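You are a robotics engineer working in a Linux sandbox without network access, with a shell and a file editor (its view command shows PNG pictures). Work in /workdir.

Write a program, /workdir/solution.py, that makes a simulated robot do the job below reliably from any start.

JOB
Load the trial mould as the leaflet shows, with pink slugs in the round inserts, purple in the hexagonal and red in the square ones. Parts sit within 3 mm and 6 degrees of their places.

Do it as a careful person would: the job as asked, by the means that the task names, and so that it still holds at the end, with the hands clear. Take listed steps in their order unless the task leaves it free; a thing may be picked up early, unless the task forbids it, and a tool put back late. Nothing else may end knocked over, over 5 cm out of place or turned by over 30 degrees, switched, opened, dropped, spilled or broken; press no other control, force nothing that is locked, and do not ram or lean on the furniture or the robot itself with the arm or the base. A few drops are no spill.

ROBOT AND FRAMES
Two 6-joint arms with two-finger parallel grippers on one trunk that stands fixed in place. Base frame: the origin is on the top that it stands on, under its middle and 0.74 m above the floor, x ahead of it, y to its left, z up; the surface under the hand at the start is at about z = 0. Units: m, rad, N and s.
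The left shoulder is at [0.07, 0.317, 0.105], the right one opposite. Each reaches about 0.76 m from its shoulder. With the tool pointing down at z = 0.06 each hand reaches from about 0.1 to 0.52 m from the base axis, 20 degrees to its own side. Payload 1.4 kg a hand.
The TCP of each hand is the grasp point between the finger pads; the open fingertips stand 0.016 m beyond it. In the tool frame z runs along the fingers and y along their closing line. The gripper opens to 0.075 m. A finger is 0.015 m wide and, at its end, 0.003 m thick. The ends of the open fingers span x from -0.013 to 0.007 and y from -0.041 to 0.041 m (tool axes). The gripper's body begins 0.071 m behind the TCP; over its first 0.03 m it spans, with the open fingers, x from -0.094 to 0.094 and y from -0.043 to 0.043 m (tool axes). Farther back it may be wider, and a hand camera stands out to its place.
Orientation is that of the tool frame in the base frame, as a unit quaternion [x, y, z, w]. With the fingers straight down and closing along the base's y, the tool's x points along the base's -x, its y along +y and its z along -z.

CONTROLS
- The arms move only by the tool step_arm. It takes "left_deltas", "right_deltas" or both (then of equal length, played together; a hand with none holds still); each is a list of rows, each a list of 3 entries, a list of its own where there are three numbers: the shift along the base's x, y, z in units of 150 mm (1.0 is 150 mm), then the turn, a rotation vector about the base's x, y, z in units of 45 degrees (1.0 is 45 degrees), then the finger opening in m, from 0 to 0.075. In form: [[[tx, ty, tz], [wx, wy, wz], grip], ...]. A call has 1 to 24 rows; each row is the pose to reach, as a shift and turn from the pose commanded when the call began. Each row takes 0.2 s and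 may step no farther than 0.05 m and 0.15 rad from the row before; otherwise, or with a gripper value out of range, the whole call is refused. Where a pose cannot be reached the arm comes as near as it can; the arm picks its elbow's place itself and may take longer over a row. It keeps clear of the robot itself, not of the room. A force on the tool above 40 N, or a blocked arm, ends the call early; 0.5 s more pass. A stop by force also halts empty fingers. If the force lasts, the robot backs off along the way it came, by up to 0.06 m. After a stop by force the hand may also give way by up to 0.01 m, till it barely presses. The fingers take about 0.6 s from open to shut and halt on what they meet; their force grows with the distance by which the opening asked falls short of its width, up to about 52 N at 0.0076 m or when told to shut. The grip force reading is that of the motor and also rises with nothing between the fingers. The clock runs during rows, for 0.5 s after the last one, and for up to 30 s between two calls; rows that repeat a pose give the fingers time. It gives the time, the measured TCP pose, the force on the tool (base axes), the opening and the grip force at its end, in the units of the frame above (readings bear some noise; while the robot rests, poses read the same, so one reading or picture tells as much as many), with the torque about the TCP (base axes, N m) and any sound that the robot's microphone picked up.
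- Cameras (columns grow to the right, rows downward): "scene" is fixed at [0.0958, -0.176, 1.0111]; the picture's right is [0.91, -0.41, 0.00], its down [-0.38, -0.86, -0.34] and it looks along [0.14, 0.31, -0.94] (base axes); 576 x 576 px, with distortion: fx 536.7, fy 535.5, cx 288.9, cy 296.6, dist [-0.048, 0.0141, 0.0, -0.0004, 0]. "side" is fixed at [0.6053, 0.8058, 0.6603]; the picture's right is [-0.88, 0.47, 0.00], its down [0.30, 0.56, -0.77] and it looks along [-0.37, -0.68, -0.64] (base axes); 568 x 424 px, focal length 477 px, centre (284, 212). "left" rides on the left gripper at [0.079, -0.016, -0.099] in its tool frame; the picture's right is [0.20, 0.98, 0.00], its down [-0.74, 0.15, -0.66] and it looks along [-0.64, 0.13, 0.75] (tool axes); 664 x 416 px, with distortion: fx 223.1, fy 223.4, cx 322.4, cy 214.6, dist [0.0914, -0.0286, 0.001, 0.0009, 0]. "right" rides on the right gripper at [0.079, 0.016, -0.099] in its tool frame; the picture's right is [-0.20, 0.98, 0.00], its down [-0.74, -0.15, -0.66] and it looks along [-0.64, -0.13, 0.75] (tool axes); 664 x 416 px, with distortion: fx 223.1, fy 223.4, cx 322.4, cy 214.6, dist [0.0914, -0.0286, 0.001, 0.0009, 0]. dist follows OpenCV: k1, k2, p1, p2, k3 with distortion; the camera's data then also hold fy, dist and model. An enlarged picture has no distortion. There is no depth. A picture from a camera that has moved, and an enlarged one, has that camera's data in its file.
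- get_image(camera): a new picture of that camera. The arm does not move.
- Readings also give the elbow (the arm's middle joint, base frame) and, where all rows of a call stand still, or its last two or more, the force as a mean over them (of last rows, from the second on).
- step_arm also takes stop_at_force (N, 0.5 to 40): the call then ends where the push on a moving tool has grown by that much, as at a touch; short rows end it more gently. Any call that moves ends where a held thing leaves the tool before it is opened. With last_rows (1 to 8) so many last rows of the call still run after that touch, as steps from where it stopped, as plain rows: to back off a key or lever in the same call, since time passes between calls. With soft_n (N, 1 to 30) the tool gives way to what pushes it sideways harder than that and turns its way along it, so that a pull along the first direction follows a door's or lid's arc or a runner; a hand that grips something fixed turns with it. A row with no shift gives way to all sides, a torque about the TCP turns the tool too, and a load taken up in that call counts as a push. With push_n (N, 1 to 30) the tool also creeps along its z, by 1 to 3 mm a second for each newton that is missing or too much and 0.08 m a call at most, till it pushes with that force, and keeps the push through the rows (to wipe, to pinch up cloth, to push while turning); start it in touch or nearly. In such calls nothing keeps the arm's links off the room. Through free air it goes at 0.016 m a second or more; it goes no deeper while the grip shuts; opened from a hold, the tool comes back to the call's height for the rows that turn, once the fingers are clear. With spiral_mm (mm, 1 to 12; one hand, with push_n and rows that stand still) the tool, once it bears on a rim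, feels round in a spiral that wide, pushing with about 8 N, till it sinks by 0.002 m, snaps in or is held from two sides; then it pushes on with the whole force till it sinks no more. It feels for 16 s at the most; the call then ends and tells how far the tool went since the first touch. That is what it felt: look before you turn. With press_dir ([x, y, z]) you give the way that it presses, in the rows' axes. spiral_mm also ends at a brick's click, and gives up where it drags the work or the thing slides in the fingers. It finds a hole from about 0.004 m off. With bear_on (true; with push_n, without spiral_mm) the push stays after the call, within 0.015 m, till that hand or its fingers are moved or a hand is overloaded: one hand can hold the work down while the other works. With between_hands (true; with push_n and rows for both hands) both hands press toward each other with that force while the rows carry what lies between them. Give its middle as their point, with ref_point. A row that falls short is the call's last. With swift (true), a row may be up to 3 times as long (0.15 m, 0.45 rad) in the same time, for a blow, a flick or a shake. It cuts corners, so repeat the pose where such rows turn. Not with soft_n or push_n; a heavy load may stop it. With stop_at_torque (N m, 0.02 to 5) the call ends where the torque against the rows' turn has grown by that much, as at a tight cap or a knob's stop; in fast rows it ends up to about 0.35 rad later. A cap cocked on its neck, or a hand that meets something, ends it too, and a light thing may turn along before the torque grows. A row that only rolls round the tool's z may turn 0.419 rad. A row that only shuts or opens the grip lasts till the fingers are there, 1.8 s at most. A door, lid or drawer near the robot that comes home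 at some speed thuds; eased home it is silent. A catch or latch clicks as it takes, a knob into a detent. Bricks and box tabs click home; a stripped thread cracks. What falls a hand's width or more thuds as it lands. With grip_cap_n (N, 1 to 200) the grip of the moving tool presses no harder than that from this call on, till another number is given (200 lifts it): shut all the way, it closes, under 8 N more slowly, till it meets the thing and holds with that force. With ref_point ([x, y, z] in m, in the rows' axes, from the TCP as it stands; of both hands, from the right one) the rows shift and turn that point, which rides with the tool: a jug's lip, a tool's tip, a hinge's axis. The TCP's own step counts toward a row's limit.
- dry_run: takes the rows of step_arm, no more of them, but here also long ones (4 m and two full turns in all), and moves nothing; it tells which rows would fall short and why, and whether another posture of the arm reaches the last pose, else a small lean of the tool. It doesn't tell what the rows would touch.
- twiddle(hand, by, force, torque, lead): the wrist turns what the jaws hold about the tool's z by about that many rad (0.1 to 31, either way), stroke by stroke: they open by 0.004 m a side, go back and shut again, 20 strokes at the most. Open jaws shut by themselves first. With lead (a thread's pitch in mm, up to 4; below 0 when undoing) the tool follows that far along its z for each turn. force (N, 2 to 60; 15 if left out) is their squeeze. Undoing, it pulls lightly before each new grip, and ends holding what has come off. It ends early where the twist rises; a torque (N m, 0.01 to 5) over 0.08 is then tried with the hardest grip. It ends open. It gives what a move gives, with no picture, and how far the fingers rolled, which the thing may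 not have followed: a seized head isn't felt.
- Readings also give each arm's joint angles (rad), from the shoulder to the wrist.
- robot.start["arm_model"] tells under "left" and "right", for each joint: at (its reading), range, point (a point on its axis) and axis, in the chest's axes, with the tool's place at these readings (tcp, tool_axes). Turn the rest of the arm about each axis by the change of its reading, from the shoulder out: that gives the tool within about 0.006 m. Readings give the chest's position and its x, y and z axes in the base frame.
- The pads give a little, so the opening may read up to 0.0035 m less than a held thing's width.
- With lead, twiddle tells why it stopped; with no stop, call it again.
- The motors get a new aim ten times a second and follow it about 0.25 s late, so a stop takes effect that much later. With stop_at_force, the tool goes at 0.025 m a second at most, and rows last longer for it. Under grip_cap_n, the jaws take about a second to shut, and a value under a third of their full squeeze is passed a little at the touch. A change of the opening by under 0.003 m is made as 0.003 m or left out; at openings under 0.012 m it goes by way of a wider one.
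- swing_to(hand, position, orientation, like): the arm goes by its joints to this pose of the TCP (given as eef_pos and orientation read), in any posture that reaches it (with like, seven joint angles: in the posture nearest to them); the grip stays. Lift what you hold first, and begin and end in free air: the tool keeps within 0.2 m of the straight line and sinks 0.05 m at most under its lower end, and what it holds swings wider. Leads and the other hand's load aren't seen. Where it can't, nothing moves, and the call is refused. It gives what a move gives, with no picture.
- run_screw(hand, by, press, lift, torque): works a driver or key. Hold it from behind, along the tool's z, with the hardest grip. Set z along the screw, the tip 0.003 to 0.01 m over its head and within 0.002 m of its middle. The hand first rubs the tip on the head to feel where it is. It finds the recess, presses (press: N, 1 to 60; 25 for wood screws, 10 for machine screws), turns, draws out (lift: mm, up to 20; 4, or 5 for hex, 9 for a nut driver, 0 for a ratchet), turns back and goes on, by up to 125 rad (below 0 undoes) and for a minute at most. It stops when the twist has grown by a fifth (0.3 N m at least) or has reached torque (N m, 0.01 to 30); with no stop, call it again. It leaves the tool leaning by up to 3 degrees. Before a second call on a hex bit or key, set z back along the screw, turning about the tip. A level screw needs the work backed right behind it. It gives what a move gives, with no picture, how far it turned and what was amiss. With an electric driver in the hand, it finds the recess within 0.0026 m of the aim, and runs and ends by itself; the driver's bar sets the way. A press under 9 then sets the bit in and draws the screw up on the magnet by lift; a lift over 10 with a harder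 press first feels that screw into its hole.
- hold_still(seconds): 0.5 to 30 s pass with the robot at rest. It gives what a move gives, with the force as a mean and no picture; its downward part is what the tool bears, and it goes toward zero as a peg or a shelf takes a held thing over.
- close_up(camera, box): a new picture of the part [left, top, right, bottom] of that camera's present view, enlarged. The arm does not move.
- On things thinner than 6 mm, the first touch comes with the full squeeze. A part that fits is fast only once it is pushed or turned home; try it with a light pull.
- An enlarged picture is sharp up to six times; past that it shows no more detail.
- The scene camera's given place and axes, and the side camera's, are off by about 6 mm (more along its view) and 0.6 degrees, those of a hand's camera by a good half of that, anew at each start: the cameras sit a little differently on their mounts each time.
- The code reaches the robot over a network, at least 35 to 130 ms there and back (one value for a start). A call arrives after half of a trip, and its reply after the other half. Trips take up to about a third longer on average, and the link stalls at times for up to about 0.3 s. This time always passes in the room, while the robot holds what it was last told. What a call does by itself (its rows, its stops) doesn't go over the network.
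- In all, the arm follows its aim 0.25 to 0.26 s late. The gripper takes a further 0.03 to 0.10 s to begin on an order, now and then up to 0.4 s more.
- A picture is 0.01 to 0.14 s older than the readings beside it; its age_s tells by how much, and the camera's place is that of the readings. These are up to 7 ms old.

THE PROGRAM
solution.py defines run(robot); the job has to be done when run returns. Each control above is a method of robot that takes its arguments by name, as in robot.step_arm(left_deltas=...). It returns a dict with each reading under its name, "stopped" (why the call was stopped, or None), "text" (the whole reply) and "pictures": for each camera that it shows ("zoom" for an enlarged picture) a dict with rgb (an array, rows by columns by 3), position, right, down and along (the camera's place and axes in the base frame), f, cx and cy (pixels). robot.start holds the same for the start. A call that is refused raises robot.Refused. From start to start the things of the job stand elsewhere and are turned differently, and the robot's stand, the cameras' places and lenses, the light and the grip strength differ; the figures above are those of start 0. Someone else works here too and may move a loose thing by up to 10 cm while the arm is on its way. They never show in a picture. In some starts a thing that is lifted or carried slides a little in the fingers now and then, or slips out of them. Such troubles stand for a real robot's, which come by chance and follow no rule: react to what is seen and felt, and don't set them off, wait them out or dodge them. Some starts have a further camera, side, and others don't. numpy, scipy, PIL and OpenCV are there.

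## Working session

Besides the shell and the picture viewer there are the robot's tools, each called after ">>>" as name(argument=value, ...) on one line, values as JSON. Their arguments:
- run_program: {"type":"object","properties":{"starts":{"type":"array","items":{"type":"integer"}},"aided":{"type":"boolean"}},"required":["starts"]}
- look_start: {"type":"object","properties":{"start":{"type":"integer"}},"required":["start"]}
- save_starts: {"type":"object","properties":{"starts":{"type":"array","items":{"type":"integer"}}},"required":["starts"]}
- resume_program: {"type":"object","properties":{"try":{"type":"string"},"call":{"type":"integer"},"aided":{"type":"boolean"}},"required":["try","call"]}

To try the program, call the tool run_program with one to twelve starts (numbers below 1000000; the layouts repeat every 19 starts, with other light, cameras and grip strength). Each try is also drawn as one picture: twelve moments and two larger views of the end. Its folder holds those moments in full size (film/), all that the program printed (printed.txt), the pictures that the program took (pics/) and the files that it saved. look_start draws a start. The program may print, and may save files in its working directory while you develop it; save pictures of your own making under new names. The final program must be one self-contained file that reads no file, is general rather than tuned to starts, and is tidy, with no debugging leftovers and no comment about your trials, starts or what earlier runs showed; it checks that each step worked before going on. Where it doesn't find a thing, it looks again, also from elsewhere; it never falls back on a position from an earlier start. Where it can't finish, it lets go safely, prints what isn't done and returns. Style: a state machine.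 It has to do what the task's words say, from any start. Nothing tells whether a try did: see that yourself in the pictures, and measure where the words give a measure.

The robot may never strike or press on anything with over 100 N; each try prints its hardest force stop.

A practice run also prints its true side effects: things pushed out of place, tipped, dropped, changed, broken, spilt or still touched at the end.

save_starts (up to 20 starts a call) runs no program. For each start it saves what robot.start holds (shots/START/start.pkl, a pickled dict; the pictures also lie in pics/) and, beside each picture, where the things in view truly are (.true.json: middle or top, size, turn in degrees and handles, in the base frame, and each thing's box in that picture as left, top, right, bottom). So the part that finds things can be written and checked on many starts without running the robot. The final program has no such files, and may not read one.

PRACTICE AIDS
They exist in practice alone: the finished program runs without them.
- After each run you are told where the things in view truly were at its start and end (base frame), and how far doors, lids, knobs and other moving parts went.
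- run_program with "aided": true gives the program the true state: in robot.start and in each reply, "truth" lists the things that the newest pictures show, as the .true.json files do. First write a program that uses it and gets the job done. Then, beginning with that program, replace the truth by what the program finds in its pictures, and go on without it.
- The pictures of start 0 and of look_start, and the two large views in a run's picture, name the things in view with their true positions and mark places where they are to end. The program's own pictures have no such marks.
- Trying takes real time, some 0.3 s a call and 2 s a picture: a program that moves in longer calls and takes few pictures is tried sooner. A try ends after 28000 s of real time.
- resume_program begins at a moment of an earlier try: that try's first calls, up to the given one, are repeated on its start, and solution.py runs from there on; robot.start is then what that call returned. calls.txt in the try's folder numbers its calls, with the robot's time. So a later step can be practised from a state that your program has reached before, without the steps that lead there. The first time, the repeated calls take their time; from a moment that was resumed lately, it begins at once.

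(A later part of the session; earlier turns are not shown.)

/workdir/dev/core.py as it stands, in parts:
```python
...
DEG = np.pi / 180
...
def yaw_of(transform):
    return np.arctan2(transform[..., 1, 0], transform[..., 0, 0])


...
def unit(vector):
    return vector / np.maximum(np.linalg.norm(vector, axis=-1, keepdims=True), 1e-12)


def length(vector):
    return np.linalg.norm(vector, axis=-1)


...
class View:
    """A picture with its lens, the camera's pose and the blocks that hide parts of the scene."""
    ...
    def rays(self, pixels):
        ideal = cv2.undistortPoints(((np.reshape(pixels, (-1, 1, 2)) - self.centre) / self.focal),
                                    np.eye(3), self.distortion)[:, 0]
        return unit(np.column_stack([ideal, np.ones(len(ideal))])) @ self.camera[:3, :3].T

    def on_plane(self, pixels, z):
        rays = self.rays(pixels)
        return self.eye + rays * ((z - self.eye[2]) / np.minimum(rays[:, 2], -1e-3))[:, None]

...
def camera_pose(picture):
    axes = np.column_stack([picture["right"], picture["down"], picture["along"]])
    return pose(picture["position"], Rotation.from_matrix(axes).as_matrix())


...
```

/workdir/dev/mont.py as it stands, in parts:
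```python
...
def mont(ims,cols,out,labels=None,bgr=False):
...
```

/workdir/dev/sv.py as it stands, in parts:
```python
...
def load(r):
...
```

```bash
cd /workdir && cat dev/src/e_view.py dev/src/f_kin.py
```

```text
# ---------------------------------------------------------------------------- pictures and fitting

class View:
    """A picture with its lens, the camera's pose and the blocks that hide parts of the scene."""

    def __init__(self, picture, camera, blocks=()):
        self.picture, self.rgb, self.camera, self.blocks = picture, picture["rgb"], camera, list(blocks)
        self.size = np.array(self.rgb.shape[1::-1])
        self.focal = np.array([picture["f"], picture.get("fy", picture["f"])])
        self.centre = np.array([picture["cx"], picture["cy"]]) - 0.5
        self.distortion = np.array(picture.get("dist", np.zeros(5)), float)
        self.tone = cv2.GaussianBlur(np.sqrt(self.rgb.astype(np.float32) / 255), (0, 0), 0.7)
        self.fields = {}

    @property
    def eye(self):
        return self.camera[:3, 3]

    def project(self, points):
        local = (np.asarray(points) - self.eye) @ self.camera[:3, :3]
        depth = np.maximum(local[..., 2], 1e-4)
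        x, y = local[..., 0] / depth, local[..., 1] / depth
        k1, k2, p1, p2, k3 = self.distortion
        square = np.minimum(x * x + y * y, 3.0)
        gain = 1 + square * (k1 + square * (k2 + square * k3))
        return np.stack([x * gain + 2 * p1 * x * y + p2 * (square + 2 * x * x),
                         y * gain + p1 * (square + 2 * y * y) + 2 * p2 * x * y], -1) * self.focal + self.centre

    def rays(self, pixels):
        ideal = cv2.undistortPoints(((np.reshape(pixels, (-1, 1, 2)) - self.centre) / self.focal),
                                    np.eye(3), self.distortion)[:, 0]
        return unit(np.column_stack([ideal, np.ones(len(ideal))])) @ self.camera[:3, :3].T

    def on_plane(self, pixels, z):
        rays = self.rays(pixels)
        return self.eye + rays * ((z - self.eye[2]) / np.minimum(rays[:, 2], -1e-3))[:, None]

    def inside(self, pixels, border=3):
        return ((pixels > border) & (pixels < self.size - 1 - border)).all(-1)

    def sees(self, points, blocks=()):
        return self.inside(self.project(points)) & ~hidden(points, self.eye, self.blocks + list(blocks), 1 * MM)

    def scale_at(self, point):
        """Pixels per metre at a point."""
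        return self.focal[0] / max((point - self.eye) @ self.camera[:3, 2], 0.03)

    @staticmethod
    def sample(image, pixels):
        pixels = pixels.astype(np.float32)
        return cv2.remap(image, pixels[..., 0], pixels[..., 1], cv2.INTER_LINEAR, borderMode=cv2.BORDER_REPLICATE)

    def edge_field(self, blur):
        """Edge strength as a vector at twice the edge normal's angle, spread over about blur pixels."""
        level = max(0, round(2 * np.log2(max(blur, 1))))
        if not self.fields:
            gx, gy = (cv2.Sobel(self.tone, cv2.CV_32F, *order) / 8 for order in ((1, 0), (0, 1)))
            doubled = np.dstack([(gx * gx - gy * gy).sum(2), 2 * (gx * gy).sum(2)])
            power = length(doubled)[..., None]
            self.fields[None] = doubled / (power + 0.02 ** 2)
        if level not in self.fields:
            self.fields[level] = cv2.GaussianBlur(self.fields[None], (0, 0), 2 ** (level / 2))
        return self.fields[level]


class Outline:
    """The visible edge points of a shape at some pose in a view, and how they move with the pose."""

    def __init__(self, view, shape, where, blocks=()):
        eye = apply(inverse(where), view.eye)
        points, tangents, weights = shape.edges_facing(eye)
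        keep = ~hidden(points + 2 * MM * unit(eye - points), eye, shape.blocks, -0.1 * MM)
        self.whole = weights[keep].sum()
        keep[keep] = view.sees(apply(where, points[keep]), blocks)
        points, tangents, self.weights = points[keep], tangents[keep], weights[keep]
        world = apply(where, points)
        self.pixels = view.project(world)
        slide = np.stack([view.project(world + 1e-5 * axis) - self.pixels for axis in where[:3, :3].T], -1) / 1e-5
        self.motion = np.concatenate([slide, np.cross((points - shape.middle)[:, None], slide)], -1)
        run = np.einsum("nij,nj->ni", slide, tangents)
        self.scale = view.scale_at(apply(where, shape.middle))
        self.weights = self.weights * np.minimum(length(run) / self.scale, 1)
        self.along = unit(run)
        self.across = self.along[:, ::-1] * [1, -1]

    def support(self, view, steps, blur):
        """Mean edge support after each of many small changes of pose."""
        every = max(1, len(self.pixels) // 150)
        across, weights = self.across[::every], self.weights[::every]
        moved = self.pixels[::every] + (steps @ self.motion[::every].reshape(-1, 6).T).reshape(len(steps), -1, 2)
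        doubled = np.column_stack([across[:, 0] ** 2 - across[:, 1] ** 2, 2 * across[:, 0] * across[:, 1]])
        values = view.sample(view.edge_field(blur), moved) * view.inside(moved, 0)[..., None]
        return values.reshape(len(steps), -1) @ (doubled * weights[:, None]).ravel() / weights.sum()

    def match(self, view, reach):
        """Distance to the likeliest picture edge across each point, and how clear that edge is."""
        offsets = np.arange(-reach - 1.5, reach + 1.51, 0.5)
        line = self.pixels[:, None] + offsets[:, None] * self.across[:, None]
        profile = sum(view.sample(view.tone, line + k * self.along[:, None]) for k in (-1.2, 0, 1.2)) / 3
        slope = length(profile[:, 3:] - profile[:, :-3]) / 1.5
        offsets = offsets[1:-2] + 0.25
        peaks = (slope[:, 1:-1] >= slope[:, :-2]) & (slope[:, 1:-1] > slope[:, 2:])
        appeal = peaks * np.sqrt(slope[:, 1:-1]) * np.exp(-(offsets[1:-1] / reach) ** 2)
        rows, best = np.arange(len(slope)), appeal.argmax(1) + 1
        left, top, right = (slope[rows, best + k] for k in (-1, 0, 1))
        distance = offsets[best] + np.clip(0.25 * (left - right) / np.minimum(left - 2 * top + right, -1e-9), -0.5, 0.5)
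        return distance, top ** 2 / (top ** 2 + 0.015 ** 2) * (appeal.max(1) > 0)


@dataclass
class Fit:
    """A fitted pose: the share of edges found, the share of them in view, and the information gained."""
    where: np.ndarray
    quality: float = 0.0
    seen: float = 0.0
    information: np.ndarray = field(default_factory=lambda: np.zeros((6, 6)))


def spread(shift, rise, lean, yaw):
    """Standard deviations of a pose, from mm and degrees."""
    return np.array([shift * MM, shift * MM, rise * MM, lean * DEG, lean * DEG, yaw * DEG]) + 1e-6


def refine(views, shape, start, prior, sigma, blocks=(), reaches=(2.0, 1.2, 0.7, 0.5, 0.4)):
    """Pull a shape's edges on to those in the pictures, looking less far (mm) in each round."""
    where = start
    for reach in reaches:
        slopes, distances, weights, widths, seen = [], [], [], [], 0.0
        for view in views:
            outline = Outline(view, shape, where, blocks)
            if len(outline.pixels) < 8:
                continue
            pixels = max(reach * MM * outline.scale, 1.5)
            distance, clarity = outline.match(view, pixels)
            noise = np.hypot(0.35, 0.08 * MM * outline.scale)
            slopes.append(np.einsum("ni,nij->nj", outline.across, outline.motion) / noise)
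            distances.append(distance / noise)
            weights.append(np.column_stack([outline.weights, clarity]))
            widths.append(np.full(len(distance), max(0.3 * pixels / noise, 1.0)))
            seen = max(seen, outline.weights.sum() / outline.whole)
        if not slopes:
            return Fit(where)
        slopes, distances, weights, widths = map(np.concatenate, (slopes, distances, weights, widths))
        drift, step = step_between(prior, where, shape.middle), np.zeros(6)
        for _ in range(5):
            trust = weights.prod(1) / (4 * MM) / (1 + ((distances - slopes @ step) / widths) ** 2) ** 1.5
            information = slopes.T @ (slopes * trust[:, None])
            step = np.linalg.solve(information + np.diag(sigma ** -2), slopes.T @ (trust * distances) - drift / sigma ** 2)
        where = nudged(where, step, shape.middle)
    found = weights.prod(1) * np.exp(-0.5 * ((distances - slopes @ step) / 2.0) ** 2)
    return Fit(where, found.sum() / weights[:, 0].sum(), seen, information)


def locate(views, shape, guesses, sigma, blocks=(), tries=600, keep=3):
    """Best fit of a shape near any of the guessed poses, each uncertain by sigma."""
    random, view, leads = np.random.default_rng(0), views[0], []
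    play = max(sigma[:3].max(), sigma[3:5].max() * shape.radius / 2)
    for guess in guesses:
        outline = Outline(view, shape, guess, blocks)
        if len(outline.pixels) < 8:
            continue
        steps, size = np.zeros((1, 6)), 1.0
        while True:
            blur = max(0.4 * size * play, 0.5 * MM) * outline.scale
            steps = np.vstack([steps, steps[random.integers(len(steps), size=tries)]
                               + random.normal(size=(tries, 6)) * sigma * size])
            score = outline.support(view, steps, blur) * np.exp(-0.02 * ((steps / sigma) ** 2).sum(1))
            steps, size = steps[np.argsort(-score)[:12]], size / 2
            if size * play < 0.4 * MM:
                break
        leads.append((score.max(), nudged(guess, steps[0], shape.middle), guess))
    leads.sort(key=lambda lead: -lead[0])
    fits = [refine(views, shape, start, guess, sigma, blocks) for _, start, guess in leads[:keep]]
    return max(fits, key=lambda fit: fit.quality * min(fit.seen, 0.5), default=Fit(guesses[0]))


# ---------------------------------------------------------------------------- kinematics and calibration

class Linkage:
    """The arm's geometry.  Angles: swing, shoulder, elbow, wrist pitch, wrist side tilt and roll."""

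    LOW = np.array([-2.4, -1.53, 0.42, -1.53, -1.53, -2.05])
    HIGH = np.array([2.4, 2.05, 3.05, 1.53, 1.53, 2.05])

    def __init__(self, model, chest):
        points, axes = np.array(model["point"]) + chest, np.array(model["axis"])
        self.foot = points[0] * [1, 1, 0]
        self.shoulder = np.array([length(points[1, :2] - points[0, :2]), 0, points[1, 2]])
        self.upper, self.fore = length(points[3] - points[1]), length(points[4] - points[3])
        self.crank = model["at"][3] - np.arccos(unit(points[3] - points[1]) @ unit(points[4] - points[3]))
        wrist = points[5] + axes[5] * ((points[6] - points[5]) @ axes[5])
        self.drop = length(wrist - points[4])
        self.tool = np.array(model["tool_axes"]) @ (np.array(model["tcp"]) + chest - wrist)

    def joints(self, angles):
        """Places of the shoulder, elbow, pitch joint and wrist, and the tool's rotation."""
        swing, shoulder, elbow, pitch, side, roll = np.moveaxis(angles, -1, 0)
        plane, places = about(2, swing), [np.broadcast_to(self.shoulder, angles.shape[:-1] + (3,))]
        for link, angle in ((self.upper, shoulder), (self.fore, shoulder + elbow - self.crank),
                            (self.drop, shoulder + elbow + pitch)):
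            places.append(places[-1] + link * np.stack([np.sin(angle), 0 * angle, np.cos(angle)], -1))
        rotation = plane @ about(1, shoulder + elbow + pitch - np.pi) @ about(0, side) @ about(2, roll) @ DOWN
        return [self.foot + np.einsum("...ij,...j->...i", plane, place) for place in places], rotation

    def forward(self, angles):
        places, rotation = self.joints(angles)
        return pose(places[-1] + rotation @ self.tool, rotation)

    def solve(self, tool):
        """Angles for tool poses; out of reach, the elbow comes out straight."""
        wrist = tool[..., :3, 3] - tool[..., :3, :3] @ self.tool - self.foot
        swing = np.arctan2(wrist[..., 1], wrist[..., 0])
        local = about(2, -swing) @ tool[..., :3, :3] @ DOWN
        tilt = np.arctan2(-local[..., 0, 2], local[..., 2, 2])
        out = length(wrist[..., :2]) - self.drop * np.sin(tilt) - self.shoulder[0]
        up = wrist[..., 2] + self.drop * np.cos(tilt) - self.shoulder[2]
        bend = np.arccos(np.clip((out ** 2 + up ** 2 - self.upper ** 2 - self.fore ** 2)
                                 / (2 * self.upper * self.fore), -1, 1))
        shoulder = np.arctan2(out, up) - np.arctan2(self.fore * np.sin(bend), self.upper + self.fore * np.cos(bend))
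        elbow = bend + self.crank
        return np.stack([swing, shoulder, elbow, np.pi - tilt - shoulder - elbow,
                         -np.arcsin(np.clip(local[..., 1, 2], -1, 1)),
                         np.arctan2(local[..., 1, 0], local[..., 1, 1])], -1)


class Calibration:
    """The joints' zero errors and the camera's place on the hand, from views of the mould and the fingers."""

    SIGMA = np.r_[np.array([0.01, 2, 2, 5, 3, 5]) * DEG, spread(3.5, 3.5, 0.35, 0.35), 2 * MM]
    PLAY = np.array([0.03, 0.05, 0.05, 0.15, 0.2, 0.2]) * DEG

    def __init__(self, linkage, nominal_mount):
        self.linkage, self.nominal_mount = linkage, nominal_mount
        self.values = np.zeros(13)
        self.sightings, self.fingers = [], []

    def true_tool(self, reading, values=None):
        values = self.values if values is None else values
        return raised(self.linkage.forward(self.linkage.solve(reading) + values[:6]), values[12])

    def angles_for(self, tool):
        return self.linkage.solve(raised(tool, -self.values[12])) - self.values[:6]

    def reading_for(self, tool):
        return self.linkage.forward(self.angles_for(tool))

    def mount(self, values=None):
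        values = self.values if values is None else values
        return nudged(self.nominal_mount, values[6:12], np.zeros(3))

    def add_fingers(self, camera, fit):
        """A fit of the fingers' outline, which ties the camera to the tool."""
        covariance = np.linalg.inv(fit.information + np.eye(6)) + np.diag(spread(0.8, 0.8, 0.6, 0.6) ** 2)
        self.fingers.append((inverse(camera) @ fit.where, np.linalg.cholesky(np.linalg.inv(covariance)).T))

    def add_sighting(self, reading, camera, fit):
        """A fit of the mould, weighted by its information and by the play in the joints."""
        angles, relative = self.linkage.solve(reading), inverse(camera) @ fit.where
        wobble = self.linkage.forward(angles + np.diag(self.PLAY)) @ inverse(self.linkage.forward(angles))
        play = step_between(fit.where, wobble @ fit.where, MOULD.middle)
        covariance = np.linalg.inv(fit.information + np.eye(6)) + play.T @ play + np.diag(spread(0.15, 0.15, 0.05, 0.05) ** 2)
        self.sightings.append((reading, relative, np.linalg.cholesky(np.linalg.inv(covariance)).T))

    def solve(self, mould):
        """Update the calibration; returns the mould's pose in the corrected frame."""
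        readings, relatives, weights = map(np.array, zip(*self.sightings))

        def residuals(x):
            seen = self.true_tool(readings, x) @ self.mount(x) @ relatives
            errors = step_between(seen, flat_pose(x[13], x[14], 0, x[15]), MOULD.middle)
            fingers = [weight @ step_between(self.mount(x) @ relative, np.eye(4), np.zeros(3))
                       for relative, weight in self.fingers]
            return np.concatenate([np.einsum("nij,nj->ni", weights, errors).ravel(), *fingers, x[:13] / self.SIGMA])

        start = np.r_[self.values, mould[0, 3], mould[1, 3], yaw_of(mould)]
        result = least_squares(residuals, start, x_scale=0.01, loss="soft_l1", f_scale=2.0)
        self.values = result.x[:13]
        return flat_pose(result.x[13], result.x[14], 0, result.x[15])


def camera_pose(picture):
    axes = np.column_stack([picture["right"], picture["down"], picture["along"]])
    return pose(picture["position"], Rotation.from_matrix(axes).as_matrix())
```

```bash
cd /workdir && cat dev/src/g_hand.py dev/exp2.py dev/sv.py dev/viz.py dev/truth.py dev/mont.py
```

```text
# ---------------------------------------------------------------------------- the hand

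def aim(position, heading, tilt=0.0):
    """Tool poses that face along a heading, with the fingers tilted forward from straight down."""
    return pose(position, about(2, heading) @ about(1, -tilt) @ DOWN)


class Hand:
    """One arm with its gripper and camera.  Poses are in the calibrated frame."""

    WIDE = 0.075

    def __init__(self, robot, side):
        self.robot, self.side = robot, side
        self.note(robot.start)
        self.linkage = Linkage(robot.start["arm_model"][side], robot.start["chest position"])
        self.lens = robot.start["pictures"][side]
        self.calibration = Calibration(self.linkage, inverse(self.reading) @ camera_pose(self.lens))
        self.opening = min(self.width, self.WIDE)

    def note(self, reply):
        rotation = Rotation.from_quat(reply[f"{self.side}_orientation"]).as_matrix()
        self.reading, self.width = pose(reply[f"{self.side}_eef_pos"], rotation), reply[f"{self.side}_grip_width"]
        self.force = np.array(reply[f"{self.side}_contact_force"])
        return reply.get("stopped")

    @property
    def tool(self):
        return self.calibration.true_tool(self.reading)

    def azimuth(self, point):
        offset = point[..., :2] - self.linkage.foot[:2]
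        return np.arctan2(offset[..., 1], offset[..., 0])

    def station(self, radius, azimuth, z, swivel=0.0, tilt=0.0):
        """A tool pose given about the arm's foot."""
        return flat_pose(*self.linkage.foot, azimuth) @ aim((radius, 0, z), swivel, tilt)

    def rows(self, path):
        goals = self.calibration.reading_for(np.array(path))
        shifts, turns = goals[:, :3, 3] - self.reading[:3, 3], rotvec(goals @ inverse(self.reading))
        return {f"{self.side}_deltas": [[list(shift / 0.15), list(turned / (45 * DEG)), self.opening]
                                        for shift, turned in zip(shifts, turns)]}

    def follow(self, path, pace=35 * MM, **options):
        """Move through some poses at a pace per row; returns why the arm stopped early, or None."""
        start, steps = self.tool, []
        for goal in path:
            step = step_between(start, goal, np.zeros(3))
            count = int(max(length(step[:3]) / pace, length(step[3:]) / (3.6 * pace))) + 1
            steps += list(nudged(start, np.outer(np.arange(1, count + 1) / count, step), np.zeros(3)))
            start = goal
        for first in range(0, len(steps), 24):
            if stopped := self.note(self.robot.step_arm(**self.rows(steps[first:first + 24]), **options)):
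                return stopped
        return None

    def set_fingers(self, opening, **options):
        self.opening = opening
        self.note(self.robot.step_arm(**{f"{self.side}_deltas": [[[0, 0, 0], [0, 0, 0], opening]] * 2}, **options))

    def view(self, picture):
        self.reading = camera_pose(picture) @ inverse(self.calibration.nominal_mount)
        return View(picture, self.tool @ self.calibration.mount(), placed(hand_blocks(self.width), self.tool))

    def look(self):
        return self.view(self.robot.get_image(camera=self.side)["pictures"][self.side])

    def zoom(self, point, radius):
        """An enlarged view of what lies within a radius of a point."""
        whole = View(self.lens, self.tool @ self.calibration.mount())
        half = np.clip(radius * whole.scale_at(point), whole.size[1] / 12, whole.size[1] / 2) * whole.size / whole.size[1]
        corner = np.clip(whole.project(point) - half, 0, whole.size - 2 * half)
        reply = self.robot.close_up(camera=self.side, box=[int(v) for v in (*corner, *(corner + 2 * half))])
        return self.view(reply["pictures"]["zoom"])


import pickle
def sweep(h,T,n=8):
    A=h.tool; f=h.linkage.foot; a0,a1=h.azimuth(A[:3,3]),h.azimuth(T[:3,3])
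    L0,L1=(inverse(flat_pose(*f,a))@X for a,X in((a0,A),(a1,T)))
    st=h.follow([flat_pose(*f,a0+(a1-a0)*k/n)@nudged(L0,step_between(L0,L1,np.zeros(3))*k/n,np.zeros(3)) for k in range(1,n+1)])
    if st: print('STOP',st)
def run(robot):
    T=robot.start['truth']; tr=lambda t:flat_pose(*t['centre'][:2],t['foot_top_z'][0],t['yaw']*DEG)
    Tm=Tm0=tr([t for t in T if t['name']=='mould base'][0])
    side='left' if Tm[1,3]>0 else 'right'
    h=Hand(robot,side); cal=h.calibration; log=[]; out=dict(log=log,Tm0=Tm0,side=side,truth=T,start={k:v for k,v in robot.start.items() if k not in('pictures','truth')})
    def look(tag):
        v=h.look(); log.append((tag,v.picture,h.width)); return v
    try:
        h.follow([raised(h.tool,0.16-h.tool[2,3])])
        for a in (0,):
            sweep(h,h.station(0.2,a*DEG,0.16,0,5*DEG)); look('first')
        az=h.azimuth(Tm[:3,3])
        for (z,yaw,tilt) in [(0.15,0,0),(0.12,50,0),(0.11,80,20),(0.11,0,0),(0.12,-50,0),(0.11,-80,20),(0.10,0,10)]:
            sweep(h,h.station(0.21,az,z,yaw*DEG,tilt*DEG),3); v=look('m'); first=len(cal.sightings)<3
            g=locate([v_ for v_ in [View(v.picture,v.camera,placed([PALM],h.tool))]],Shape([finger(1,h.width),finger(-1,h.width)]),[h.tool],spread(3.5,3.5,.35,.35))
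            if g.quality>0.7: cal.add_fingers(v.camera,g)
            f=locate([v],MOULD,[Tm@flat_pose(0,0,0,a*DEG) for a in ((-6,0,6) if first else (0,))],spread(15,6,4,3) if first else spread(3,2,1,1),tries=2000)
            cal.add_sighting(h.reading,v.camera,f); Tm=cal.solve(Tm); print('q %.2f %.2f'%(f.quality,g.quality),end='; ')
        print(); print(np.round(cal.values[:6]/DEG,2),np.round(cal.values[6:9]/MM,2),np.round(cal.values[9:12]/DEG,2),cal.values[12]/MM)
        out.update(Tm=Tm,values=cal.values)
        for r,a,tilt in [(0.145,a,0) for a in (-60,-30,0,30,60)]+[(0.30,a,18) for a in (50,17,-17,-50)]:
            sweep(h,h.station(r,a*DEG,0.16,0,tilt*DEG),4); look('s')
        hov=aim(apply(Tm,[0.0,0,0.028+0.016+0.012]),yaw_of(Tm)+np.pi/2); sweep(h,raised(hov,0.04)); h.set_fingers(0.046); rng=np.random.default_rng(0)
        for mode in (0,1):
            for rep in range(1):
                h.follow([shifted(raised(hov,0.03),rng.normal(size=3)*[.02,.02,0])]); G=nudged(hov,rng.normal(size=6)*spread(2,0,1,2),np.zeros(3)); errs=[]
                for k in range(5):
                    path=[G] if mode==0 else [raised(G,.005),G] if mode==1 else [nudged(raised(G,.005),np.array([0,.002,0,.01,0,.02]),np.zeros(3)),G]
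                    h.follow(path,pace=0.02 if k==0 else 0.004); e=step_between(G,h.tool,np.zeros(3)); errs.append('%.1f %.1f %.1f/%.2f %.2f'%(*e[:3]/MM,length(e[3:5])/DEG,e[5]/DEG))
                print(mode,' | '.join(errs))
        G=hov; h.follow([raised(G,.005),G],pace=.004); z0=h.tool[2,3]
        for k in range(5):
            h.note(robot.step_arm(**{side+'_deltas':[[[0,0,-0.0015*j/0.15],[0,0,0],0.046] for j in (1,2)]})); e=step_between(G,h.tool,np.zeros(3))
            print('cmd',-3*(k+1),np.round(e[:3]/MM,1),h.force,end='; ')
        h.follow([raised(G,.08)]); print()
        if False:
            sweep(h,h.station(0.22,0,0.15)); D=[]
            for k in range(700):
                G=h.station(rng.uniform(.06,.24),rng.uniform(-1.5,1.5),rng.uniform(.02,.08),rng.uniform(-2,2),rng.uniform(-30,55)*DEG)
                q=cal.angles_for(G)
                if (q<Linkage.LOW).any() or (q>Linkage.HIGH).any(): continue
                a=h.azimuth(G[:3,3]); far=shifted(raised(G,.06),.1*np.array([np.cos(a),np.sin(a),0]))
                r=robot.dry_run(**h.rows([far,G])); D.append((cal.reading_for(G),r['text']))
            out['dry']=D
    finally: pickle.dump(out,open('log.pkl','wb'))
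from viz import *
import glob
def load(r):
    o=pickle.load(open(f'runs/{r}/log.pkl','rb')); S=o['start']; sd=o['side']; lk=Linkage(S['arm_model'][sd],S['chest position'])
    import json
    j=json.load(open(f'runs/{r}/pics/000_{sd}.json')) if 0 else None
    p=o['log'][0][1]; st=int(r.split('start')[1])
    S0=pickle.load(open(f'shots/{ {"left":0,"right":1}[sd] }/start.pkl','rb'))
    rd=pose(S0[sd+'_eef_pos'],Rotation.from_quat(S0[sd+'_orientation']).as_matrix())
    cal=Calibration(lk,inverse(rd)@camera_pose(S0['pictures'][sd])); cal.values=o['values']; views=[]
    for tag,p,w in o['log']:
        tool=cal.true_tool(camera_pose(p)@inverse(cal.nominal_mount)); v=View(p,tool@cal.mount(),placed(hand_blocks(w),tool)); v.tag=tag; v.tool=tool; views.append(v)
    E=o['Tm']@inverse(o['Tm0'])
    things=[(t['name'],E@flat_pose(*t['centre'][:2],t['foot_top_z'][0],t['yaw']*DEG),t['size'][2]) for t in o['truth']]
    return o,cal,views,things
RUNS=['009_start1']+['010_start%d'%s for s in (7,8,15,22,31)]
import sys,pickle; sys.path.insert(0,'/workdir/dev')
from core import *
from mont import mont
np.set_printoptions(precision=2,suppress=True,linewidth=170)
def draw(view,items,up=1,crop=None):
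    im=cv2.resize(view.rgb,None,fx=up,fy=up,interpolation=cv2.INTER_CUBIC)
    for it in items:
        shape,where=it[:2]
        o=Outline(view,shape,where,it[2] if len(it)>2 else ())
        if not len(o.pixels): continue
        d,c=o.match(view,max(1.5,0.4*MM*o.scale))
        for u,dd,cc in zip(o.pixels,d,c):
            cv2.circle(im,tuple(np.round(((u+.5)*up-.5)*16).astype(int)),8,(255,0,0) if abs(dd)<0.8 and cc>.4 else (0,80,255),-1,cv2.LINE_AA,4)
    return im
import pickle, json, numpy as np
def things(i):
    th={}
    for c in ('scene','left','right','side'):
        try: L=json.load(open(f'/workdir/shots/{i}/pics/000_{c}.true.json'))['things']
        except FileNotFoundError: continue
        for t in L: th[(t['name'],tuple(t['centre']))]=t
    return [th[k] for k in sorted(th)]
if __name__=='__main__':
    for i in range(19):
        T=things(i)
        b=[t for t in T if t['name']=='mould base'][0]
        o=np.array([0.06,0.3*np.sign(b['centre'][1])])
        s=f'{i:2d} '
        for t in T:
            d=np.array(t['centre'][:2])-o
            s+=f"{t['name'][:2]}{np.hypot(*d):.2f}/{np.degrees(np.arctan2(d[1],d[0])):.0f} "
        print(s)
import cv2, numpy as np
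def mont(ims,cols,out,labels=None,bgr=False):
    h=max(i.shape[0] for i in ims); w=max(i.shape[1] for i in ims)
    rows=(len(ims)+cols-1)//cols
    G=np.zeros((rows*h,cols*w,3),np.uint8)
    for k,im in enumerate(ims):
        im=np.ascontiguousarray(im if bgr else im[...,::-1])
        if labels: cv2.putText(im,str(labels[k]),(5,16),0,0.5,(0,255,255),1)
        G[k//cols*h:k//cols*h+im.shape[0],k%cols*w:k%cols*w+im.shape[1]]=im
    cv2.imwrite(out,G)
```

View /workdir/start0/pics/000_scene.png

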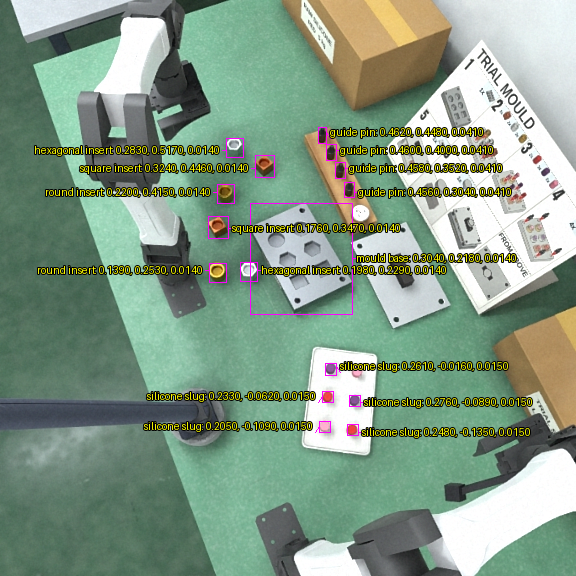

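```bash
cd /workdir && ls runs/010_start7 runs/010_start7/* | head -70; cat > dev/l1.py <<'E'
from sv import *
o,cal,views,things=load('010_start7')
mont([v.rgb for v in [views[0]]+views[8:17]],3,'pics/tmp.png')
for t in things: print(t[0],t[1][:3,3],yaw_of(t[1])/DEG,t[2])
print(cal.values)
E
python dev/l1.py; python dev/truth.py
```

```text
runs/010_start7/calls.txt
runs/010_start7/film.png
runs/010_start7/log.pkl
runs/010_start7/printed.txt
runs/010_start7/solution.py

runs/010_start7:
calls.txt
film
film.png
log.pkl
pics
printed.txt
solution.py

runs/010_start7/film:
00_0s.png
01_8s.png
02_14s.png
03_19s.png
04_27s.png
05_34s.png
06_49s.png
07_55s.png
08_61s.png
09_66s.png
10_71s.png
11_71s.png

runs/010_start7/pics:
000_left.json
000_left.png
000_right.json
000_right.png
000_scene.json
000_scene.png
000_side.json
000_side.png
003_right.json
003_right.png
005_right.json
005_right.png
008_right.json
008_right.png
010_right.json
010_right.png
013_right.json
013_right.png
015_right.json
015_right.png
018_right.json
018_right.png
020_right.json
020_right.png
023_right.json
023_right.png
025_right.json
025_right.png
027_right.json
027_right.png
030_right.json
030_right.png
032_right.json
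032_right.png
034_right.json
034_right.png
037_right.json
037_right.png
039_right.json
039_right.png
mould base [ 0.29 -0.31  0.  ] -81.97566268239085 0.028
round insert [ 0.17 -0.26  0.  ] -78.97566268239085 0.028
silicone slug [ 0.2  -0.59  0.  ] -105.97566268239085 0.022
hexagonal insert [ 0.13 -0.05  0.  ] -45.97566268239085 0.028
round insert [0.45 0.01 0.  ] -102.97566268239086 0.028
silicone slug [ 0.26 -0.55  0.  ] -105.97566268239085 0.022
silicone slug [ 0.23 -0.48  0.  ] -105.97566268239085 0.022
square insert [ 0.37 -0.07  0.  ] -48.975662682390855 0.028
silicone slug [ 0.25 -0.6   0.  ] -105.97566268239085 0.022
square insert [ 0.2  -0.08  0.  ] -115.97566268239086 0.028
silicone slug [ 0.22 -0.53  0.  ] -105.97566268239085 0.022
guide pin [ 0.47 -0.09  0.01] -91.97566268239086 0.057
hexagonal insert [ 0.27 -0.12  0.  ] -117.97566268239085 0.028
guide pin [ 0.47 -0.14  0.01] -91.97566268239086 0.057
guide pin [ 0.47 -0.19  0.01] -91.97566268239086 0.057
guide pin [ 0.46 -0.24  0.01] -91.97566268239086 0.057
[ 0.   -0.01  0.   -0.03  0.01  0.03 -0.   -0.   -0.    0.01  0.    0.    0.  ]
 0 gu0.40/1 gu0.40/7 gu0.41/14 gu0.43/20 he0.16/-27 he0.31/44 mo0.26/-19 ro0.09/-31 ro0.20/36 si0.43/-70 si0.40/-64 si0.47/-67 si0.37/-58 si0.44/-61 sq0.13/22 sq0.30/29 
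 1 gu0.35/9 gu0.37/17 gu0.39/23 gu0.41/29 he0.24/63 he0.22/31 mo0.19/-10 ro0.25/41 ro0.34/53 si0.35/-83 si0.30/-81 si0.24/-79 si0.36/-75 si0.31/-72 sq0.16/64 sq0.10/40 
 2 gu0.36/27 gu0.36/19 gu0.36/11 gu0.37/4 he0.30/69 he0.23/23 mo0.17/-19 ro0.22/47 ro0.34/48 si0.36/-74 si0.31/-70 si0.26/-65 si0.38/-67 si0.33/-62 sq0.19/62 sq0.29/42 
 3 gu0.38/20 gu0.41/26 gu0.44/31 gu0.47/35 he0.25/76 he0.28/21 mo0.16/-17 ro0.11/62 ro0.21/55 si0.35/-74 si0.30/-69 si0.26/-62 si0.37/-67 si0.33/-62 sq0.27/45 sq0.33/34 
 4 gu0.38/31 gu0.37/24 gu0.37/16 gu0.37/9 he0.19/78 he0.26/27 mo0.20/-18 ro0.17/37 ro0.33/49 si0.28/-67 si0.33/-69 si0.38/-70 si0.34/-61 si0.39/-63 sq0.12/48 sq0.27/43 
 5 gu0.35/-1 gu0.37/6 gu0.39/12 gu0.41/18 he0.28/62 he0.24/27 mo0.17/-19 ro0.18/38 ro0.32/50 si0.37/-78 si0.33/-73 si0.29/-66 si0.40/-72 si0.36/-67 sq0.15/70 sq0.28/37 
 6 gu0.39/23 gu0.41/28 gu0.45/33 gu0.48/37 he0.20/88 he0.34/-3 mo0.18/-21 ro0.21/49 ro0.32/50 si0.36/-73 si0.32/-66 si0.40/-67 si0.29/-58 si0.36/-61 sq0.21/73 sq0.30/35 
 7 gu0.40/9 gu0.42/15 gu0.43/21 gu0.46/27 he0.26/74 he0.28/41 mo0.22/-2 ro0.11/23 ro0.50/38 si0.31/-65 si0.27/-58 si0.24/-48 si0.35/-59 si0.31/-52 sq0.26/59 sq0.38/37 
 8 gu0.41/28 gu0.44/33 gu0.47/37 gu0.51/40 he0.34/87 he0.32/42 mo0.19/19 ro0.33/53 ro0.45/60 si0.16/-73 si0.21/-76 si0.27/-77 si0.22/-63 si0.28/-67 sq0.20/86 sq0.22/66 
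 9 gu0.39/9 gu0.40/16 gu0.42/22 gu0.45/27 he0.27/70 he0.25/26 mo0.17/-14 ro0.18/41 ro0.40/46 si0.26/-72 si0.32/-73 si0.37/-73 si0.32/-64 si0.38/-66 sq0.32/35 sq0.29/18 
10 gu0.34/22 gu0.38/27 gu0.42/32 gu0.46/35 he0.26/74 he0.23/21 mo0.17/-17 ro0.18/32 ro0.33/52 si0.25/-77 si0.31/-78 si0.36/-79 si0.32/-69 si0.37/-71 sq0.13/44 sq0.26/43 
11 gu0.32/20 gu0.35/27 gu0.38/32 gu0.42/37 he0.26/78 he0.31/-3 mo0.17/-21 ro0.19/51 ro0.35/54 si0.27/-76 si0.32/-78 si0.37/-79 si0.33/-69 si0.38/-72 sq0.19/71 sq0.28/41 
12 gu0.37/22 gu0.40/28 gu0.43/33 gu0.47/37 he0.24/59 he0.30/2 mo0.18/-20 ro0.15/46 ro0.31/48 si0.37/-72 si0.32/-68 si0.28/-63 si0.39/-65 si0.35/-61 sq0.15/82 sq0.29/37 
13 gu0.40/18 gu0.42/24 gu0.45/30 gu0.47/35 he0.33/68 he0.32/35 mo0.23/5 ro0.11/35 ro0.28/50 si0.28/-72 si0.24/-62 si0.32/-66 si0.22/-50 si0.29/-57 sq0.24/62 sq0.20/51 
14 gu0.45/39 gu0.42/34 gu0.40/28 gu0.39/21 he0.21/40 he0.29/25 mo0.18/-22 ro0.17/25 ro0.38/43 si0.29/-63 si0.34/-64 si0.39/-64 si0.35/-56 si0.40/-57 sq0.16/57 sq0.25/47 
15 gu0.47/34 gu0.51/38 gu0.55/41 gu0.59/44 he0.36/46 he0.49/56 mo0.25/27 ro0.23/66 ro0.43/55 si0.12/-37 si0.16/-53 si0.20/-62 si0.19/-40 si0.23/-50 sq0.33/69 sq0.47/49 
16 gu0.44/25 gu0.47/30 gu0.50/35 gu0.53/39 he0.26/36 he0.40/44 mo0.23/-1 ro0.22/47 ro0.38/32 si0.26/-60 si0.31/-62 si0.37/-64 si0.33/-54 si0.38/-56 sq0.14/51 sq0.34/41 
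17 gu0.46/16 gu0.47/21 gu0.49/27 gu0.52/31 he0.30/73 he0.30/39 mo0.20/5 ro0.14/54 ro0.25/48 si0.22/-64 si0.27/-64 si0.32/-64 si0.28/-54 si0.33/-56 sq0.35/45 sq0.38/38 
18 gu0.38/25 gu0.38/18 gu0.37/11 gu0.38/3 he0.29/68 he0.31/27 mo0.19/-15 ro0.18/33 ro0.36/48 si0.34/-81 si0.29/-78 si0.25/-72 si0.36/-74 si0.32/-69 sq0.22/63 sq0.27/37 
```

View /workdir/pics/tmp.png

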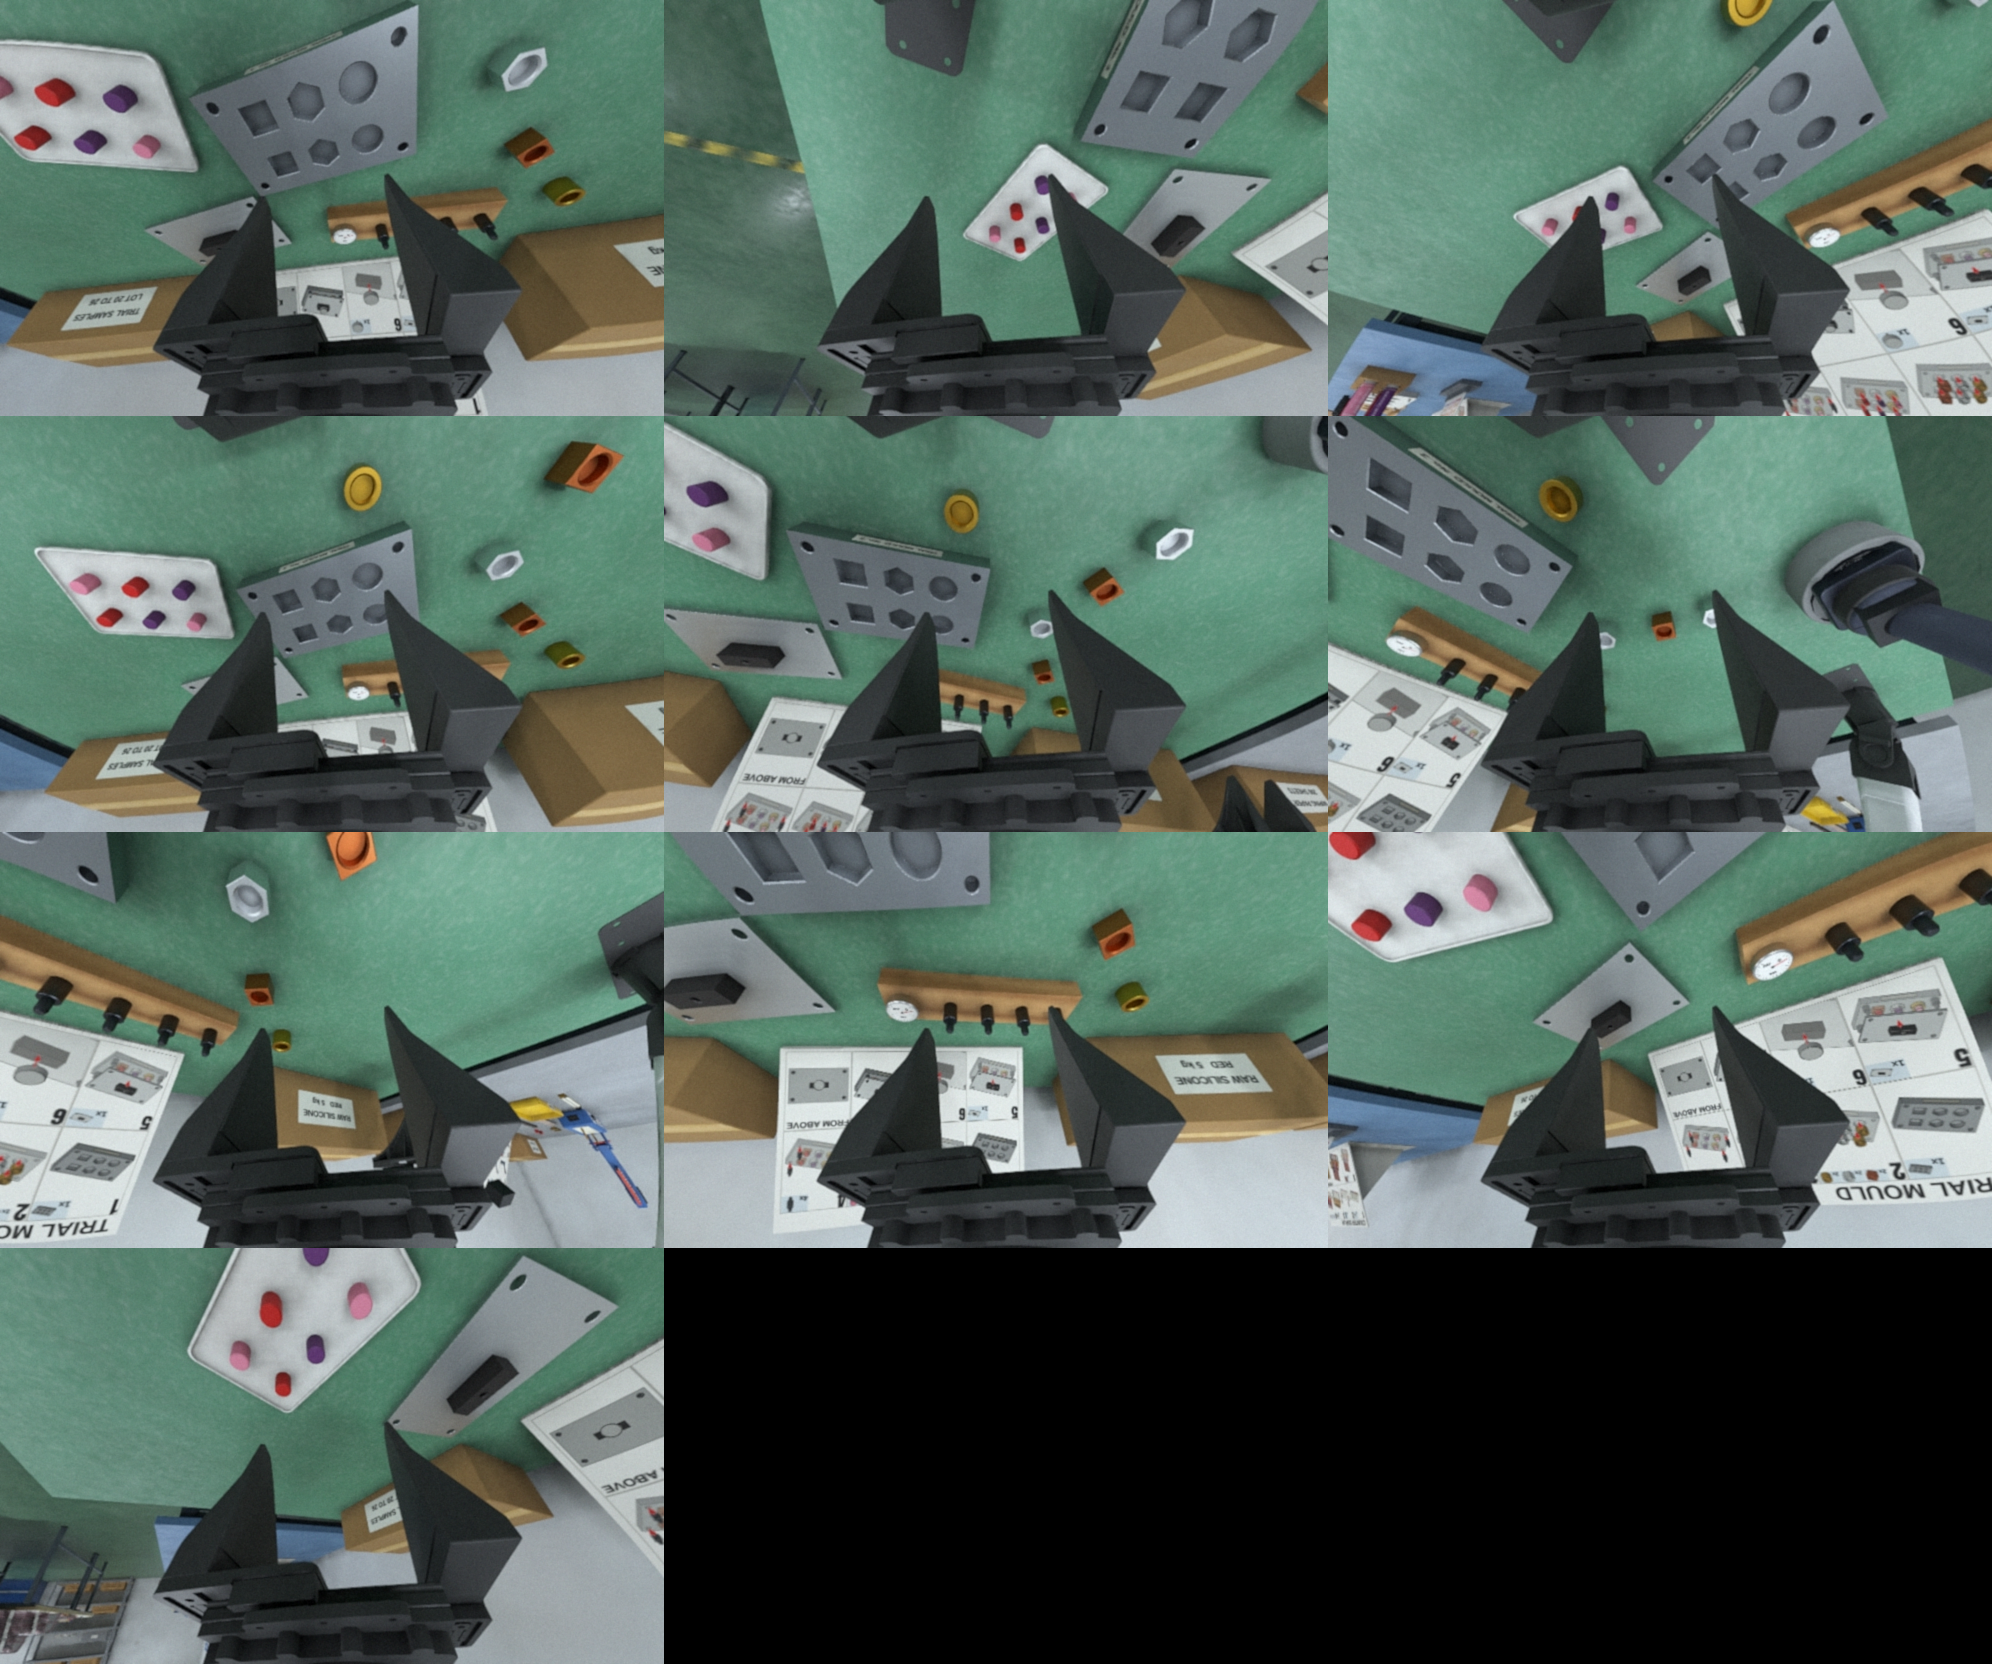

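```bash
cd /workdir && cat > dev/l1.py <<'E'
from viz import *
S=pickle.load(open('shots/1/start.pkl','rb'))
print(S.keys(), S['pictures'].keys())
ims=[]
for s in (0,1,2,3,4,5):
    S=pickle.load(open(f'shots/{s}/start.pkl','rb'))
    print(s,list(S['pictures']),S['left_eef_pos'],S['right_eef_pos'])
S=pickle.load(open('shots/0/start.pkl','rb'))
mont([S['pictures'][c]['rgb'] for c in ('scene','side')],2,'pics/tmp.png')
E
python dev/l1.py
```

```text
dict_keys(['stopped', 'text', 'clock', 'left_eef_pos', 'left_orientation', 'left_contact_force', 'left_torque', 'left_grip_width', 'left_grip_force', 'left_joint angles', 'left_elbow', 'right_eef_pos', 'right_orientation', 'right_contact_force', 'right_torque', 'right_grip_width', 'right_grip_force', 'right_joint angles', 'right_elbow', 'chest position', 'chest axes', 'pictures', 'arm_model']) dict_keys(['scene', 'right', 'left', 'side'])
0 ['scene', 'right', 'left', 'side'] [0.1586, 0.5391, 0.135] [0.3975, -0.2977, 0.1315]
1 ['scene', 'right', 'left', 'side'] [0.3974, 0.2976, 0.1325] [0.398, -0.2972, 0.1309]
2 ['scene', 'right', 'left', 'side'] [0.3989, 0.2972, 0.1319] [0.3977, -0.2974, 0.131]
3 ['scene', 'right', 'left', 'side'] [0.398, 0.2975, 0.139] [0.3968, -0.2976, 0.1313]
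4 ['scene', 'right', 'left', 'side'] [0.3987, 0.2972, 0.1316] [0.3976, -0.2974, 0.1313]
5 ['scene', 'right', 'left', 'side'] [0.3964, 0.2975, 0.1317] [0.3979, -0.2975, 0.131]
```

View /workdir/pics/tmp.png

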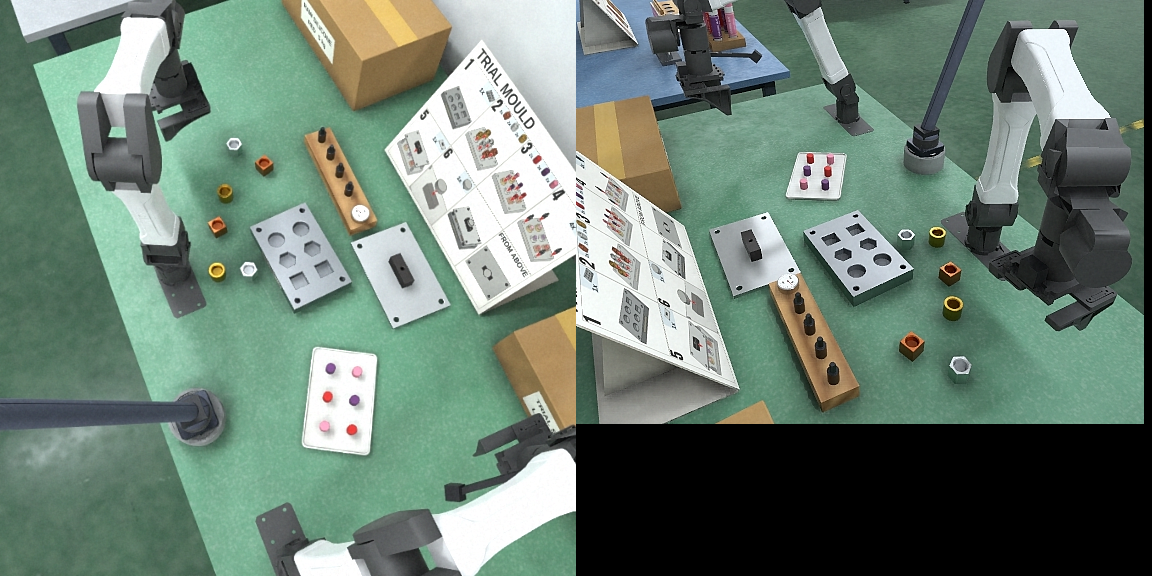

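```bash
cd /workdir && cat > dev/l1.py <<'E'
from viz import *
S=pickle.load(open('shots/0/start.pkl','rb'))
p=S['pictures']['scene']; v=View(p,camera_pose(p))
a,b=v.on_plane(np.array([[384.,149],[481,315]]),0); n=unit(b-a)
r=v.rays(np.array([[481.,41]]))[0]; c=v.eye+r*((a-v.eye)@n/(r@n))
print(a,b,c,np.degrees(np.arctan2(length((c-a)[:2]),c[2])))
p=S['pictures']['side']; w=View(p,camera_pose(p))
a2,b2=w.on_plane(np.array([[163.,388],[97,215]]),0); n=unit(b2-a2)
r=w.rays(np.array([[0.,326]]))[0]; c=w.eye+r*((a2-w.eye)@n/(r@n))
print(a2,b2,c,np.degrees(np.arctan2(length((c-a2)[:2]),c[2])))
print(v.on_plane(np.array([[198.,418],[226,420],[265,504],[291,503]]),0))
E
python dev/l1.py
```

```text
[0.58 0.39 0.  ] [ 0.58 -0.03  0.  ] [0.74 0.39 0.25] 31.813955122592173
[0.58 0.38 0.  ] [ 0.59 -0.08 -0.  ] [0.72 0.38 0.24] 30.315163223248
[[-0.01  0.01  0.  ]
 [ 0.04 -0.02  0.  ]
 [ 0.05 -0.18  0.  ]
 [ 0.09 -0.2   0.  ]]
```

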